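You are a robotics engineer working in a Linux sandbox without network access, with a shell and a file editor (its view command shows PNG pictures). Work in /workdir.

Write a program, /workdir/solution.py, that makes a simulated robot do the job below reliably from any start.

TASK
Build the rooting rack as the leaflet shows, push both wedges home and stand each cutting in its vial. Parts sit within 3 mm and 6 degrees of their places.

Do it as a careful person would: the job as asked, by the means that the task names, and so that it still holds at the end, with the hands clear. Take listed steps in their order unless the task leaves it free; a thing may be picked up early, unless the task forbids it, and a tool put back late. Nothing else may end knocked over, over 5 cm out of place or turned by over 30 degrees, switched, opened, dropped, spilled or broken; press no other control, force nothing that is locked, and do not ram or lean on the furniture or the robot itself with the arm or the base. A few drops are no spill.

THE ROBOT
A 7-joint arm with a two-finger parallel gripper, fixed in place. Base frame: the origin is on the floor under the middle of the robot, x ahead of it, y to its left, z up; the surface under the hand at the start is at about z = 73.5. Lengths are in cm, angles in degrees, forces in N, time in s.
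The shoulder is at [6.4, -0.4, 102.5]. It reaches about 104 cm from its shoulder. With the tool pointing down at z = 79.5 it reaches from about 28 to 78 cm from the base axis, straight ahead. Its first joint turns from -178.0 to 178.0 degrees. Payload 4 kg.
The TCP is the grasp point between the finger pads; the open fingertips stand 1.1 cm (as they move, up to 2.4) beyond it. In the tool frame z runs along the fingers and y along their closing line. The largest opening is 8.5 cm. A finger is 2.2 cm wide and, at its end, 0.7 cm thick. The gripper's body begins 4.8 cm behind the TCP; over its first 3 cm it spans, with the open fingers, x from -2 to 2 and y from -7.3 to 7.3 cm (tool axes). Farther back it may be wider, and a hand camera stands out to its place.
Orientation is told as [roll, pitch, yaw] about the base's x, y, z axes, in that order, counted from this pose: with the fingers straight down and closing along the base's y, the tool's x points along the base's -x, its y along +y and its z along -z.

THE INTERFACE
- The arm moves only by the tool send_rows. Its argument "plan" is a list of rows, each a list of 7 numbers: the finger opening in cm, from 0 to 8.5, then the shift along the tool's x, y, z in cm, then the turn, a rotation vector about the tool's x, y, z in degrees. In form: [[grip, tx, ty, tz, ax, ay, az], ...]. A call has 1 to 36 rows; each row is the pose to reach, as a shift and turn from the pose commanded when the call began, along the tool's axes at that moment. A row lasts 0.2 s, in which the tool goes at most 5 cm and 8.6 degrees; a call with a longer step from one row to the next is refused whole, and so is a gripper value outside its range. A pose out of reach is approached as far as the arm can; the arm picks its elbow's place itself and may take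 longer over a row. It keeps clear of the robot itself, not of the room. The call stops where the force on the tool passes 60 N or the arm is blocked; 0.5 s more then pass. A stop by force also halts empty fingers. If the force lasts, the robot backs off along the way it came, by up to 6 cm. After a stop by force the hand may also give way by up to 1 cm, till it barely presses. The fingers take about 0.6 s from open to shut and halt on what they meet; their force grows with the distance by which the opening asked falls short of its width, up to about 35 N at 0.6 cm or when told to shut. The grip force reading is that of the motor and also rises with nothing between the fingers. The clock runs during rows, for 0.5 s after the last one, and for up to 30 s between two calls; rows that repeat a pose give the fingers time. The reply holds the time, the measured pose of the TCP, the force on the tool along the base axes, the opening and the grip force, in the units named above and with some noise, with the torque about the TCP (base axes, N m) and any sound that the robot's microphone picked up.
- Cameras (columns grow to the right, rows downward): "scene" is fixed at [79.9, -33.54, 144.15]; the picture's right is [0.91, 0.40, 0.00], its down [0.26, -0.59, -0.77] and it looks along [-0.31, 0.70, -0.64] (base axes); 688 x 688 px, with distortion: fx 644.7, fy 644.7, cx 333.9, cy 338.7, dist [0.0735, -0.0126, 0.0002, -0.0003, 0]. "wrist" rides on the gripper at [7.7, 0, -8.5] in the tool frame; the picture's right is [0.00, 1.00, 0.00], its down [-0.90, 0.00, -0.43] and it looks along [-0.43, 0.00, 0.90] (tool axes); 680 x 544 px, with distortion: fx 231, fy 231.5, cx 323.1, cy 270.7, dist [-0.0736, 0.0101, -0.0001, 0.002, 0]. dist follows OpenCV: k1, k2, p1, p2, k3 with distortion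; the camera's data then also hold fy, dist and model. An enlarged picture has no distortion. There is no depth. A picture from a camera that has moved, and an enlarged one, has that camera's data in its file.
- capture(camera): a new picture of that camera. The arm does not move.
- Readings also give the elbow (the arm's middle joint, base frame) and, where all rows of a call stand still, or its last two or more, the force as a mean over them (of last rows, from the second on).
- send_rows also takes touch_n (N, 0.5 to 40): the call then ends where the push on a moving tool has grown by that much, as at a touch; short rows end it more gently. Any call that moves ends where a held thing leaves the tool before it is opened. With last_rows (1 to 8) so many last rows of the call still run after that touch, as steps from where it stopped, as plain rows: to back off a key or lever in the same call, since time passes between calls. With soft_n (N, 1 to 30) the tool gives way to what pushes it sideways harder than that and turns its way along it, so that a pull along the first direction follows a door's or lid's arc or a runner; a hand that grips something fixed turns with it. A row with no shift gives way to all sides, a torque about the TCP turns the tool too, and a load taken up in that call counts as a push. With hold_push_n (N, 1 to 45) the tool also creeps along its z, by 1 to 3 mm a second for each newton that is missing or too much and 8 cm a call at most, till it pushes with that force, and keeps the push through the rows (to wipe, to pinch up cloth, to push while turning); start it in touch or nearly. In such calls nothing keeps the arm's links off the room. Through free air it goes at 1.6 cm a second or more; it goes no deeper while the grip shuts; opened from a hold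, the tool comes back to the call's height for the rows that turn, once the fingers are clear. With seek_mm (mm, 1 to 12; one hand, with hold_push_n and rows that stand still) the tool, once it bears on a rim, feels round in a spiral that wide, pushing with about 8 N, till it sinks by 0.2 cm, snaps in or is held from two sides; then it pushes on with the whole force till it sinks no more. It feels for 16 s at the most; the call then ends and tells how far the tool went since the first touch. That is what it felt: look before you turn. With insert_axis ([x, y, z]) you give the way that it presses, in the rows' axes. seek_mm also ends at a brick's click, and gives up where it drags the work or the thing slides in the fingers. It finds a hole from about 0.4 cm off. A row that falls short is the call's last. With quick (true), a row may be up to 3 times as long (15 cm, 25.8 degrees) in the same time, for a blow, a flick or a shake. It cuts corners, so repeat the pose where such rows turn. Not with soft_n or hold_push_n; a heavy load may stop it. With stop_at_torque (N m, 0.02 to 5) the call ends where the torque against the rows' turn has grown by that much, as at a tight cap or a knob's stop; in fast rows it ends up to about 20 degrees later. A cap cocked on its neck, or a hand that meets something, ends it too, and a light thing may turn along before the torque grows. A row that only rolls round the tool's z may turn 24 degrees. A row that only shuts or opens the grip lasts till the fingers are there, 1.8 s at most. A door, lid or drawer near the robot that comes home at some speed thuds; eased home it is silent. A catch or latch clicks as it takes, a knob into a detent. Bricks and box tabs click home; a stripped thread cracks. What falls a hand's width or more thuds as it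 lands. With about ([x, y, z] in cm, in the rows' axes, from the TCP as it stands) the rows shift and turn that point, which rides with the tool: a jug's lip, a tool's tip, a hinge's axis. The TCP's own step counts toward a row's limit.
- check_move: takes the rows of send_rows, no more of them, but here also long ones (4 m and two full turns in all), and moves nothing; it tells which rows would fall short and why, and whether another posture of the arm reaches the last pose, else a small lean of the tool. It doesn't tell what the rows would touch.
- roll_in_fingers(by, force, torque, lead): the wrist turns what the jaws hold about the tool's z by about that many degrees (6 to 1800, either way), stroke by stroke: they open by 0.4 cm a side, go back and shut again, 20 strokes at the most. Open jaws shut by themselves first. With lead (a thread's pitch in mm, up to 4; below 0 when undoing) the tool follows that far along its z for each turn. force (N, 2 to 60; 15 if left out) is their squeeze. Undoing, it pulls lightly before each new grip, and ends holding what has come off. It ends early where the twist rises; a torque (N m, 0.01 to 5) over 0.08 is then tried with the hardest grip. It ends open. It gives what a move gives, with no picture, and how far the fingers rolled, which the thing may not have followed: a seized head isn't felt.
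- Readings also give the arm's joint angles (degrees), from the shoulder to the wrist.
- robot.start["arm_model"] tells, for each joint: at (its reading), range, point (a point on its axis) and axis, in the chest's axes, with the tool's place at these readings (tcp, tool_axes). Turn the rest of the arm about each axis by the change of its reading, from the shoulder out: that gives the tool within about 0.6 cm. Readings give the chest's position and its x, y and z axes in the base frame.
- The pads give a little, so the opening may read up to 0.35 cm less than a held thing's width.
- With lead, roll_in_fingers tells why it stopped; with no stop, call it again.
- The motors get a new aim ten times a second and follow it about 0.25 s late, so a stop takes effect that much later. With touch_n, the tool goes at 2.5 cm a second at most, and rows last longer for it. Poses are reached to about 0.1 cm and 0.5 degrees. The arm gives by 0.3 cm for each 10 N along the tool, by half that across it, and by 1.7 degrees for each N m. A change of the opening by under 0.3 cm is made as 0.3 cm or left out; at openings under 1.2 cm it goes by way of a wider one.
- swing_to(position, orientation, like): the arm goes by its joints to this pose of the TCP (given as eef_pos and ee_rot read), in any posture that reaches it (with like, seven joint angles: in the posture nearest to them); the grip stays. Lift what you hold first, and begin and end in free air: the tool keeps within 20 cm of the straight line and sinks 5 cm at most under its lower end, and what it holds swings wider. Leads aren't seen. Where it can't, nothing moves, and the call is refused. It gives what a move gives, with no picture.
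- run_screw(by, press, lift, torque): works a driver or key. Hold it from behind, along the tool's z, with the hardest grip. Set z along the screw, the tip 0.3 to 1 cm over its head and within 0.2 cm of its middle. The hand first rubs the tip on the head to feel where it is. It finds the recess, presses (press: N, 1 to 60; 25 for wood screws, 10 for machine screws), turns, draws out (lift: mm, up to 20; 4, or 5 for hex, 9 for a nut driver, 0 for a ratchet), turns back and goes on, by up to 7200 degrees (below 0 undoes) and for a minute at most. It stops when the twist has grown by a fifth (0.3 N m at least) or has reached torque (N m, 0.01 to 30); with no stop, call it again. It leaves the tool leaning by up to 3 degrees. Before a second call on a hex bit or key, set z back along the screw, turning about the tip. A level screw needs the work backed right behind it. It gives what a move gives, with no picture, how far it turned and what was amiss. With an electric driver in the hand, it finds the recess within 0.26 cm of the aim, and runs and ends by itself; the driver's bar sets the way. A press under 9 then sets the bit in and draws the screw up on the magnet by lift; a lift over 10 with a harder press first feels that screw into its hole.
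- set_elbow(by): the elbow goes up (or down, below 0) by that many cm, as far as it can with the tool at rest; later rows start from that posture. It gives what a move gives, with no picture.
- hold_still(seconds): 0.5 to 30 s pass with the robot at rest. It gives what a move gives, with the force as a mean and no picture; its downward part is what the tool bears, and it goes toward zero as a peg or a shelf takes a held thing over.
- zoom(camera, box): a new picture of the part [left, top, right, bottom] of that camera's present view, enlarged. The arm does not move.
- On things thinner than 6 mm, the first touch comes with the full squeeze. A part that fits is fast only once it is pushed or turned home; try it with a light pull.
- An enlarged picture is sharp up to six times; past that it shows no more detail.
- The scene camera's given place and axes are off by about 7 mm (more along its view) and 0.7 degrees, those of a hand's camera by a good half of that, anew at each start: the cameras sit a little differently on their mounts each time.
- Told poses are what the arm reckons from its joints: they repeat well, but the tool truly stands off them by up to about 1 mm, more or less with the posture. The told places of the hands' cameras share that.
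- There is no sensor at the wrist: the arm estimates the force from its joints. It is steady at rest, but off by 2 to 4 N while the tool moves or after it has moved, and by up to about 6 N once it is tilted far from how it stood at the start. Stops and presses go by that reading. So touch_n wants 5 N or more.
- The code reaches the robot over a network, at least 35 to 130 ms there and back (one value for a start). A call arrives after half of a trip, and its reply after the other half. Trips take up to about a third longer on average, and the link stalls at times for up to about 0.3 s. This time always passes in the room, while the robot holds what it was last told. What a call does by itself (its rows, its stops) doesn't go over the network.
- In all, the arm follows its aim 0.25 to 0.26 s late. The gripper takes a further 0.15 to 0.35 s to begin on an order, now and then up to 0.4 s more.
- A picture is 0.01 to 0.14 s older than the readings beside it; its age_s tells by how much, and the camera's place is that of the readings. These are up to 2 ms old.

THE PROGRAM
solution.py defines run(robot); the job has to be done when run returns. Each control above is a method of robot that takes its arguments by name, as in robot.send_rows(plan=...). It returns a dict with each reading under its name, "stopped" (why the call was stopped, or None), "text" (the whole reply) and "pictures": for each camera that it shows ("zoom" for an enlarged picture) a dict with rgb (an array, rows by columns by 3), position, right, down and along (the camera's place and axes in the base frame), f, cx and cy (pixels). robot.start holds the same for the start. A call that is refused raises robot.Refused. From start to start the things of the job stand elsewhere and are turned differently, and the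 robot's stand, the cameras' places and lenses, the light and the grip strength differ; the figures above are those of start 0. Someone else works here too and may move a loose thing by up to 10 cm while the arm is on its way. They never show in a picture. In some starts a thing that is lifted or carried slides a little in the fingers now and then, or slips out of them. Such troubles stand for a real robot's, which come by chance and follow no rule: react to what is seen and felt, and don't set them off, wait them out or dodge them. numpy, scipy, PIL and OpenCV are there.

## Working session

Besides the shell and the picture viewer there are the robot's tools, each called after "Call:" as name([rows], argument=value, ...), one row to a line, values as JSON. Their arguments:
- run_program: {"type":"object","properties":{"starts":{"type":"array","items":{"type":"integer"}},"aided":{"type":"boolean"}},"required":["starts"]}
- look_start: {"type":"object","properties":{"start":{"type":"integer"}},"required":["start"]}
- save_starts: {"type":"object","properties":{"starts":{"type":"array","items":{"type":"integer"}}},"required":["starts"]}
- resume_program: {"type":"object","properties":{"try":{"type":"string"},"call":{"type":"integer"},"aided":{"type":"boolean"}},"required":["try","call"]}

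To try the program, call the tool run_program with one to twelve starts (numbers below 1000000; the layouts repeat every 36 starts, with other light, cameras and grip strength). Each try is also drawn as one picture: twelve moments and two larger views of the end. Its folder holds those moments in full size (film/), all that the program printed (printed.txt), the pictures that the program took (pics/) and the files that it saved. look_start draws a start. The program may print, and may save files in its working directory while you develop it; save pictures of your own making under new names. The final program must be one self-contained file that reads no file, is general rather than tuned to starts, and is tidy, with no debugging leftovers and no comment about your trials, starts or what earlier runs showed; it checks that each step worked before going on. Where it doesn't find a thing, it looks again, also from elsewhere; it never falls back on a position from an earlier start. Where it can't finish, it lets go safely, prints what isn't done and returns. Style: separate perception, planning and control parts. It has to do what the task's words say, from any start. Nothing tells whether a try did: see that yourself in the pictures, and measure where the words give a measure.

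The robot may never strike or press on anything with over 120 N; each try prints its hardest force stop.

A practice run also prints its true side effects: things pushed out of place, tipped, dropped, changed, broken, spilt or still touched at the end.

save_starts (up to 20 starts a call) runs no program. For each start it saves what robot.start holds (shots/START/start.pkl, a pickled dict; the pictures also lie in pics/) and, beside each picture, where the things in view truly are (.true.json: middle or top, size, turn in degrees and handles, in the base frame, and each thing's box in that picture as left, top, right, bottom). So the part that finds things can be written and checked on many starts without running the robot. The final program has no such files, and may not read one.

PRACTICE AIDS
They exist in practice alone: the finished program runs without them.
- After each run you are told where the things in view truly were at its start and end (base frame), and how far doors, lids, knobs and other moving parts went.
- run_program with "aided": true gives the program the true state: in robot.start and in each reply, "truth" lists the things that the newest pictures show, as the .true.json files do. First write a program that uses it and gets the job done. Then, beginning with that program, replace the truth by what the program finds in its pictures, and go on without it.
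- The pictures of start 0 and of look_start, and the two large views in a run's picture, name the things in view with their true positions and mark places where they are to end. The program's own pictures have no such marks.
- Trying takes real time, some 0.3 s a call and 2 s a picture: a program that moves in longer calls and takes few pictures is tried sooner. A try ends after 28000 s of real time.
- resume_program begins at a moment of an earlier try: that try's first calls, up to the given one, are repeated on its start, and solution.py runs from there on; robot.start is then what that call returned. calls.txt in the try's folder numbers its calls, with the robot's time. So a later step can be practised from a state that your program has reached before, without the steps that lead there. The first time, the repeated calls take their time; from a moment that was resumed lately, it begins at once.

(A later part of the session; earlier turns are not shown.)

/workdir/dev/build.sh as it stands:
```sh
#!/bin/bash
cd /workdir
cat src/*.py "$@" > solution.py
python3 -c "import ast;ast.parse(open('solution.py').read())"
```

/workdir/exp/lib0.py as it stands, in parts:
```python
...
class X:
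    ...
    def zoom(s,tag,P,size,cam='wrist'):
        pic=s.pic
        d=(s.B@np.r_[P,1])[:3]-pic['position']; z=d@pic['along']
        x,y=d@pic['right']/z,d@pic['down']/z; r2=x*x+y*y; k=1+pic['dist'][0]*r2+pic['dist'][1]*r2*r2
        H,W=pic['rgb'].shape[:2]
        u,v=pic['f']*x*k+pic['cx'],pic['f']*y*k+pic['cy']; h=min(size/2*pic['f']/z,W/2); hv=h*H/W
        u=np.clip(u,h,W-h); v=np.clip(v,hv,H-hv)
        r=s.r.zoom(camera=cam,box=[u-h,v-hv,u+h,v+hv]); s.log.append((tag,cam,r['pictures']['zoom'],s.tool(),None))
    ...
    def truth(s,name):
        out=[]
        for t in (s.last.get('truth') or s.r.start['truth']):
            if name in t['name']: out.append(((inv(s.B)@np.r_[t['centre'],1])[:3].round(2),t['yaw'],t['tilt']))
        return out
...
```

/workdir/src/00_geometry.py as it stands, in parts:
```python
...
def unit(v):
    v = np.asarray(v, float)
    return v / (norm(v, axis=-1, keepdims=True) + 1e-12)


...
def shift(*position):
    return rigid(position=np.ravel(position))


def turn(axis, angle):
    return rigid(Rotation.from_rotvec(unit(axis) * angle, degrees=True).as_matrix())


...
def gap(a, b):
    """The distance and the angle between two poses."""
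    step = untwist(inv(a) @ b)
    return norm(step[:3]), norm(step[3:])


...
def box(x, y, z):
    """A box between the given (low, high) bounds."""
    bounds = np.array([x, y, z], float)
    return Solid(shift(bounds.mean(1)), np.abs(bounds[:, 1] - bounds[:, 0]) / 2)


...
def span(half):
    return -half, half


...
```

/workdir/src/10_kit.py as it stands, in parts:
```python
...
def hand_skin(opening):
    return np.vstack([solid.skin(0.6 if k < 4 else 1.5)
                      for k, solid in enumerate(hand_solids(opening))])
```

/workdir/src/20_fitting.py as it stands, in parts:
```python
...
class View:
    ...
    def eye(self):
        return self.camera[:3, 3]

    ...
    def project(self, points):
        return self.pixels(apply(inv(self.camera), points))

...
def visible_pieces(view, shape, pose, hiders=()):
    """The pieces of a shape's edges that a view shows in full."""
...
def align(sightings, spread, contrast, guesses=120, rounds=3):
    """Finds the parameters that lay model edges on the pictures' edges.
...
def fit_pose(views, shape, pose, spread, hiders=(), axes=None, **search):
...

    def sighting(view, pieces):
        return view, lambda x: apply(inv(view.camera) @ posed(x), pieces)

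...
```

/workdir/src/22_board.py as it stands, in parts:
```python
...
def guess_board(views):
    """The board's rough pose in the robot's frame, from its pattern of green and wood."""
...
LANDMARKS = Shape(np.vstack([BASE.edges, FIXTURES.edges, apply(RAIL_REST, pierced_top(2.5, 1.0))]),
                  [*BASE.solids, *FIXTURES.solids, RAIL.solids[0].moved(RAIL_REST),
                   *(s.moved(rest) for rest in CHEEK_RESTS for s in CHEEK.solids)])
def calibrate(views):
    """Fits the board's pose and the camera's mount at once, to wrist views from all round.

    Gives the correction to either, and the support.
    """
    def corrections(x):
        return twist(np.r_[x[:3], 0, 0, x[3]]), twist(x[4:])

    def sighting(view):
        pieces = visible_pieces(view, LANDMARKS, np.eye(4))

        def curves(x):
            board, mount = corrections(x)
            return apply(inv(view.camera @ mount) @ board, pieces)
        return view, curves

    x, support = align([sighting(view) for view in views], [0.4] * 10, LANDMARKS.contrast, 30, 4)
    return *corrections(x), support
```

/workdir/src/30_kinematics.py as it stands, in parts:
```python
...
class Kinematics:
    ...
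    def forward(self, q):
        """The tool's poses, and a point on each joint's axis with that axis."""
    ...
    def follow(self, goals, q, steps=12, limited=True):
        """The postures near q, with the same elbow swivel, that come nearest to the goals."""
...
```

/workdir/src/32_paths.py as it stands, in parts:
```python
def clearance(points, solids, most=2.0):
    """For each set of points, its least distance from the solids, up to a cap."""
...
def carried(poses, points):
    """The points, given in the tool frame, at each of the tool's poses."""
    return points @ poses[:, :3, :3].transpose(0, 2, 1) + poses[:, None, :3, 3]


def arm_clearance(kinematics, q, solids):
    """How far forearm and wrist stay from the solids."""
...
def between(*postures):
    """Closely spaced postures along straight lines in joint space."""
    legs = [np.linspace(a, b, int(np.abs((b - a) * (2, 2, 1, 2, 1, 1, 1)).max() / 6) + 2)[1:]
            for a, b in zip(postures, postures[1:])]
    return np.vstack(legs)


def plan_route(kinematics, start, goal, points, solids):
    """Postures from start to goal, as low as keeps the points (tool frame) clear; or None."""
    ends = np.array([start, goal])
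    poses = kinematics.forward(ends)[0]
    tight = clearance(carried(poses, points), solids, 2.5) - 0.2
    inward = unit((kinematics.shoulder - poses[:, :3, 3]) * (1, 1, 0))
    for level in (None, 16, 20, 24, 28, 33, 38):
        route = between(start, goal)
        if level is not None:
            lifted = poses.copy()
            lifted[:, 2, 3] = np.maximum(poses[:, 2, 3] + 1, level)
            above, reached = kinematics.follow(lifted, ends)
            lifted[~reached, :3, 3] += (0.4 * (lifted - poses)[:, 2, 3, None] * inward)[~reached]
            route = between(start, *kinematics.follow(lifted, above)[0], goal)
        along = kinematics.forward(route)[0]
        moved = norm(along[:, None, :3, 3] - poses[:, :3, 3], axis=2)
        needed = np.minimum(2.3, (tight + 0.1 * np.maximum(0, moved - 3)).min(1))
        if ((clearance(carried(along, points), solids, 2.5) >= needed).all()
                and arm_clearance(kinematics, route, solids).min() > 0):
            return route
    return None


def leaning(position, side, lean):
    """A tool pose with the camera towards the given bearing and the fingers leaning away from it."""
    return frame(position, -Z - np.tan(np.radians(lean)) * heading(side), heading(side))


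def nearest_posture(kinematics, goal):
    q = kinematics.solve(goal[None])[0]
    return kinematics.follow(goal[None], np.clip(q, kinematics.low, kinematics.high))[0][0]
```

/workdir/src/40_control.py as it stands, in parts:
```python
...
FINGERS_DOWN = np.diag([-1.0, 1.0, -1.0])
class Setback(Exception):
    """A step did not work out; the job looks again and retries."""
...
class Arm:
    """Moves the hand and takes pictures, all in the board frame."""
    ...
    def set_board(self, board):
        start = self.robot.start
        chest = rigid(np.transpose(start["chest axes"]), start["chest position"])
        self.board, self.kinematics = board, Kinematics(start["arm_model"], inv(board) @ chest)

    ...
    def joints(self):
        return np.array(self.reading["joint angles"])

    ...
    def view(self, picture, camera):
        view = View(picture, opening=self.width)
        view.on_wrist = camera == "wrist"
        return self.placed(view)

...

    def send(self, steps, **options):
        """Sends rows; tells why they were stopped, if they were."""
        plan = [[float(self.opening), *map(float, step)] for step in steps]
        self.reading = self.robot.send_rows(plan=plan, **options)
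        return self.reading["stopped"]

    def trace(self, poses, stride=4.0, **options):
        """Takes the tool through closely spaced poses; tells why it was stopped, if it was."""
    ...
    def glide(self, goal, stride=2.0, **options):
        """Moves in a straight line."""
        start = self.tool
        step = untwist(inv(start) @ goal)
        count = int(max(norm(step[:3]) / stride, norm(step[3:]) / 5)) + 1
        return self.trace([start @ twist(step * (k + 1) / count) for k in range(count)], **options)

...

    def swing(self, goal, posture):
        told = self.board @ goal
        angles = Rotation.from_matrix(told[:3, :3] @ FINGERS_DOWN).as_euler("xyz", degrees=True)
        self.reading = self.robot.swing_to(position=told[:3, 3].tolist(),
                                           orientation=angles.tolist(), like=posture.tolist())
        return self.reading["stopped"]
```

View /workdir/view/a.png

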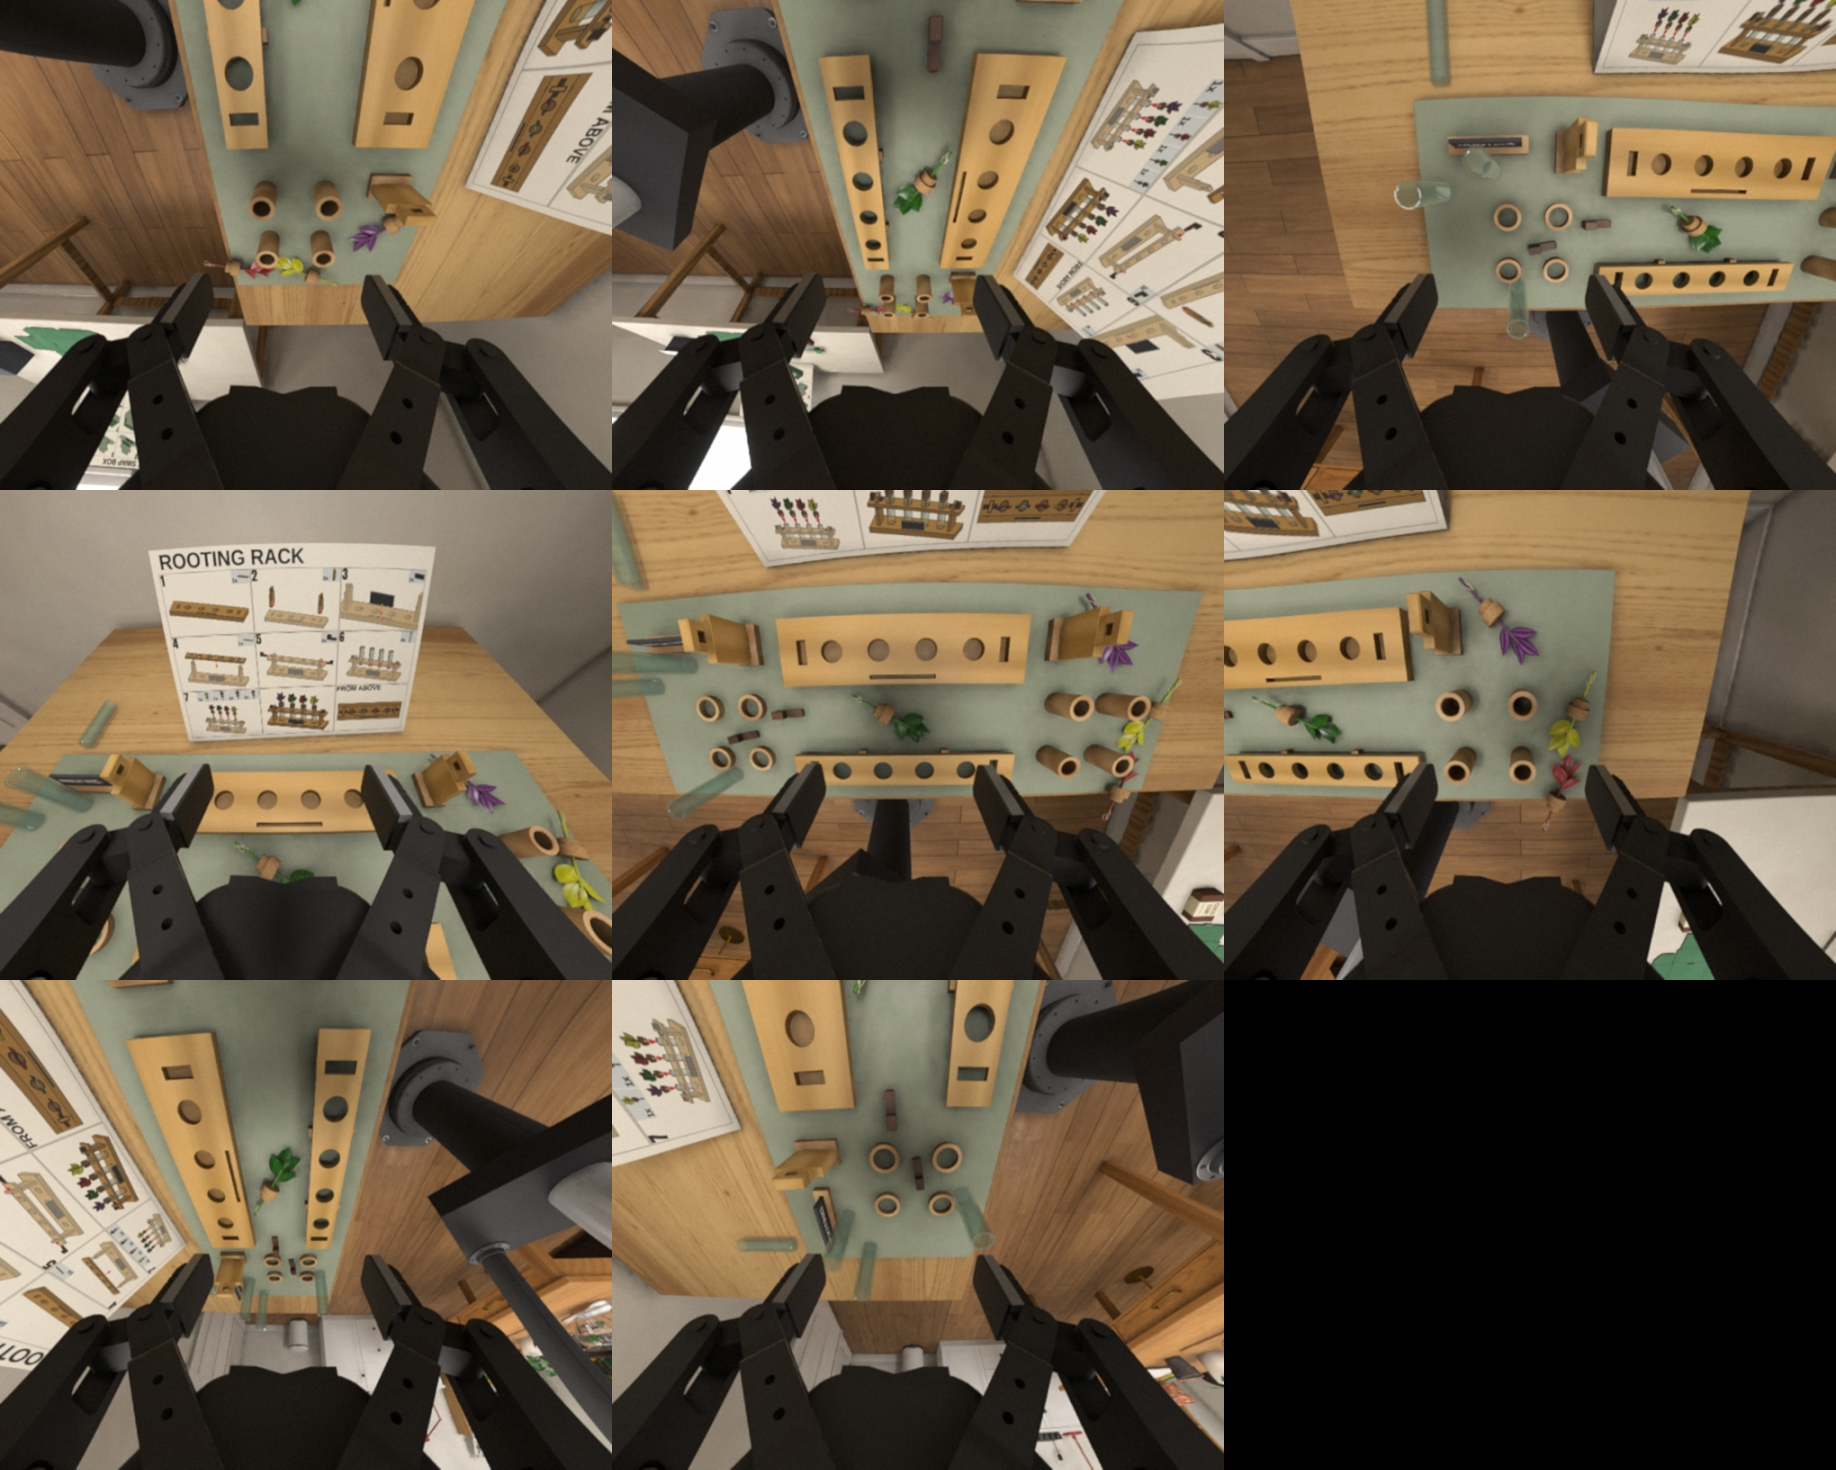

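```bash
cd /workdir; python3 - <<'EOF'
import re
p='src/22_board.py'; s=open(p).read()
s=s.replace('''    def sighting(view):
        pieces = visible_pieces(view, LANDMARKS, np.eye(4))

        def curves(x):''','''    def sighting(view, pieces):
        def curves(x):''')
s=s.replace('''    x, support = align([sighting(view) for view in views], [0.4] * 10, LANDMARKS.contrast, 30, 4)
''','''    shown = [(view, visible_pieces(view, LANDMARKS, np.eye(4))) for view in views]
    x, support = align([sighting(view, pieces) for view, pieces in shown if len(pieces)],
                       [0.4] * 10, LANDMARKS.contrast, 30, 4)
''')
open(p,'w').write(s)

p='src/32_paths.py'; s=open(p).read()
a=s.index('def plan_route'); b=s.index('def leaning')
s=s[:a]+'''def plan_route(kinematics, start, goal, points, solids):
    """Postures to pass from start to goal, as low as keeps the points (tool frame) clear; or None."""
    ends = np.array([start, goal])
    poses = kinematics.forward(ends)[0]
    tight = clearance(carried(poses, points), solids, 3.0) - 0.2
    inward = unit((kinematics.shoulder - poses[:, :3, 3]) * (1, 1, 0))
    for level in (None, 16, 20, 24, 28, 33, 38, 44):
        route = [start, goal]
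        if level is not None:
            lifted = poses.copy()
            lifted[:, 2, 3] = np.maximum(poses[:, 2, 3], level)
            above, reached = kinematics.follow(lifted, ends)
            lifted[~reached, :3, 3] += (0.4 * (lifted - poses)[:, 2, 3, None] * inward)[~reached]
            route = [start, *kinematics.follow(lifted, above)[0], goal]
        postures = between(*route)
        along = kinematics.forward(postures)[0]
        moved = norm(along[:, None, :3, 3] - poses[:, :3, 3], axis=2)
        needed = np.minimum(2.8, (tight + 0.15 * np.maximum(0, moved - 3)).min(1))
        if ((clearance(carried(along, points), solids, 3.0) >= needed).all()
                and arm_clearance(kinematics, postures, solids).min() > 0):
            return route[1:]
    return None


'''+s[b:]
open(p,'w').write(s)

p='src/40_control.py'; s=open(p).read()
a=s.index('    def swing(')
s=s[:a]+'''    def settle(self, goal):
        """Takes out what the measured pose still lacks of the goal."""
        for _ in range(3):
            distance, angle = gap(self.tool, goal)
            if distance < 0.025 and angle < 0.12:
                break
            self.glide(goal)

    def swing(self, posture):
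        """Goes by the joints, in halves where the whole way is refused."""
        told = self.board @ self.kinematics.forward(posture[None])[0][0]
        angles = Rotation.from_matrix(told[:3, :3] @ FINGERS_DOWN).as_euler("xyz", degrees=True)
        try:
            self.reading = self.robot.swing_to(position=told[:3, 3].tolist(),
                                               orientation=angles.tolist(), like=posture.tolist())
            return self.reading["stopped"]
        except self.robot.Refused:
            if np.abs(posture - self.joints).max() < 30:
                return self.trace(self.kinematics.forward(between(self.joints, posture))[0])
            return self.swing((self.joints + posture) / 2) or self.swing(posture)

    def travel(self, posture, points, solids):
        """Takes the arm to a posture, keeping the points (tool frame) clear of the solids."""
        route = plan_route(self.kinematics, self.joints, posture, points, solids)
        if route is None:
            raise Setback("no free way for the arm")
        for stage in route:
            change = np.abs(stage - self.joints)
            if change[[0, 2, 4, 6]].max() > 20:
                stopped = self.swing(stage)
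            else:
                way = self.kinematics.forward(between(self.joints, stage))[0]
                stopped = change.max() > 0.5 and self.trace(way)
            if stopped:
                raise Setback(f"the arm was stopped on its way ({stopped})")


'''
s=s.replace('''    def send(self, steps''','''    def zoom(self, view, points, camera="wrist"):
        """An enlarged picture of the part of the present view in which the points lie."""
        uv = np.clip(view.project(points), 0, view.size)
        low, high = uv.min(0), uv.max(0)
        half = np.clip((0.55 * (high - low) / view.size).max(), 0.1, 0.5) * view.size
        middle = np.clip((low + high) / 2, half, view.size - half)
        bounds = [int(edge) for edge in (*(middle - half), *(middle + half))]
        return self.view(self.robot.zoom(camera=camera, box=bounds)["pictures"]["zoom"], camera)

    def send(self, steps''')
open(p,'w').write(s)
EOF
cat > exp/e5.py <<'EOF'
import pickle, time
SURVEY = [((20, -11, 22), 180, 12), ((-8, -11, 23), 180, 20), ((-30, -8, 22), 90, -10), ((0,-5,22),90,-62),
          ((0, -8, 22), 90, -10), ((31, -8, 20), 90, -10), ((8, -11, 23), 0, 20), ((-22, -9, 22), 0, 12)]
def run(robot):
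    arm=Arm(robot); st=robot.start
    arm.set_board(guess_board([arm.view(st['pictures'][c],c) for c in ('scene','wrist')]))
    solids=[box(span(50),(-28,22),(-5,13)), box(span(50),(0,40),(-1,0)).moved(shift(0,10,0)@turn(X,60))]
    pics=[]; truth={}; out=[]; t=time.time()
    order=SURVEY if arm.joints[6]>0 else SURVEY[::-1]
    for p,side,lean in order:
        G=leaning(p,side,lean); q=nearest_posture(arm.kinematics,G)
        try: arm.travel(q,hand_skin(8.5),solids)
        except Setback as e: print(e)
        out.append((round(gap(arm.tool,G)[0],1),int(np.abs(arm.joints-q).max())))
        r=robot.capture(camera='wrist'); pics.append((r['pictures']['wrist'],arm.reading['joint angles']))
        for x in r['truth']: truth[x['name'],tuple(x['centre'])]=x
    r=robot.capture(camera='scene')
    pickle.dump(dict(start=st,board=arm.board,pics=pics,scene=r['pictures']['scene'],truth=list(truth.values())),open('survey.pkl','wb'))
    print([(float(a),b) for a,b in out],arm.reading['t'],round(time.time()-t))
EOF
dev/build.sh exp/e5.py;  python3 dev/t_cal.py runs/008_start6/survey.pkl runs/008_start0/survey.pkl
```

```text
[ 1.36  1.05 -0.37  0.    0.   -1.03] 0.67 0.2
[-0.252 -0.255  0.258  0.     0.     0.034] [-0.301  0.387 -0.17   0.169  0.031 -0.071] 0.93 0.6
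[ 0.    -0.     0.001  0.     0.    -0.001] [-0.001  0.004 -0.001  0.006  0.     0.   ] 0.93 1.0
   [ 0.015  0.    -0.026  0.     0.     0.023] 0.92
   [-0.012 -0.004 -0.033  0.     0.    -0.002] 0.9
   [-0.009 -0.001  0.001  0.     0.    -0.012] 0.98
   [-0.003 -0.     0.012  0.     0.    -0.004] 0.93
   [0. 0. 0. 0. 0. 0.] 0.0
   [-0.032  0.007  0.013  0.     0.     0.022] 0.95
   [ 0.009  0.017 -0.008  0.     0.     0.009] 0.93
   [ 0.008 -0.002  0.014  0.     0.    -0.006] 0.94
[ 42.15  33.01  74.29   0.     0.   -45.  ] [([42.2, 33.0, 75.4], -45.0)]
[-0.54  1.03 -0.26  0.    0.    0.74] 0.39 0.3
[0.539 0.013 0.21  0.    0.    0.264] [ 0.241  0.338  0.34  -0.383 -0.119 -0.428] 0.93 0.7
[ 0.     0.    -0.001  0.     0.     0.001] [-0.    -0.001  0.    -0.002  0.     0.   ] 0.93 1.0
   [-0.013  0.004 -0.012  0.     0.     0.012] 0.96
   [ 0.024 -0.003 -0.032  0.     0.    -0.036] 0.91
   [ 0.017 -0.004 -0.001  0.     0.     0.006] 0.96
   [ 0.019  0.001 -0.016  0.     0.     0.019] 0.96
   [ 0.021 -0.004 -0.009  0.     0.     0.006] 0.94
   [-0.041 -0.003 -0.01   0.     0.     0.01 ] 0.96
   [-0.035  0.014 -0.051  0.     0.    -0.027] 0.88
   [ 0.023 -0.007  0.003  0.     0.    -0.039] 0.95
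[ 52.75  43.53  74.35   0.     0.   -44.99] [([52.8, 43.6, 75.4], -45.0)]
```

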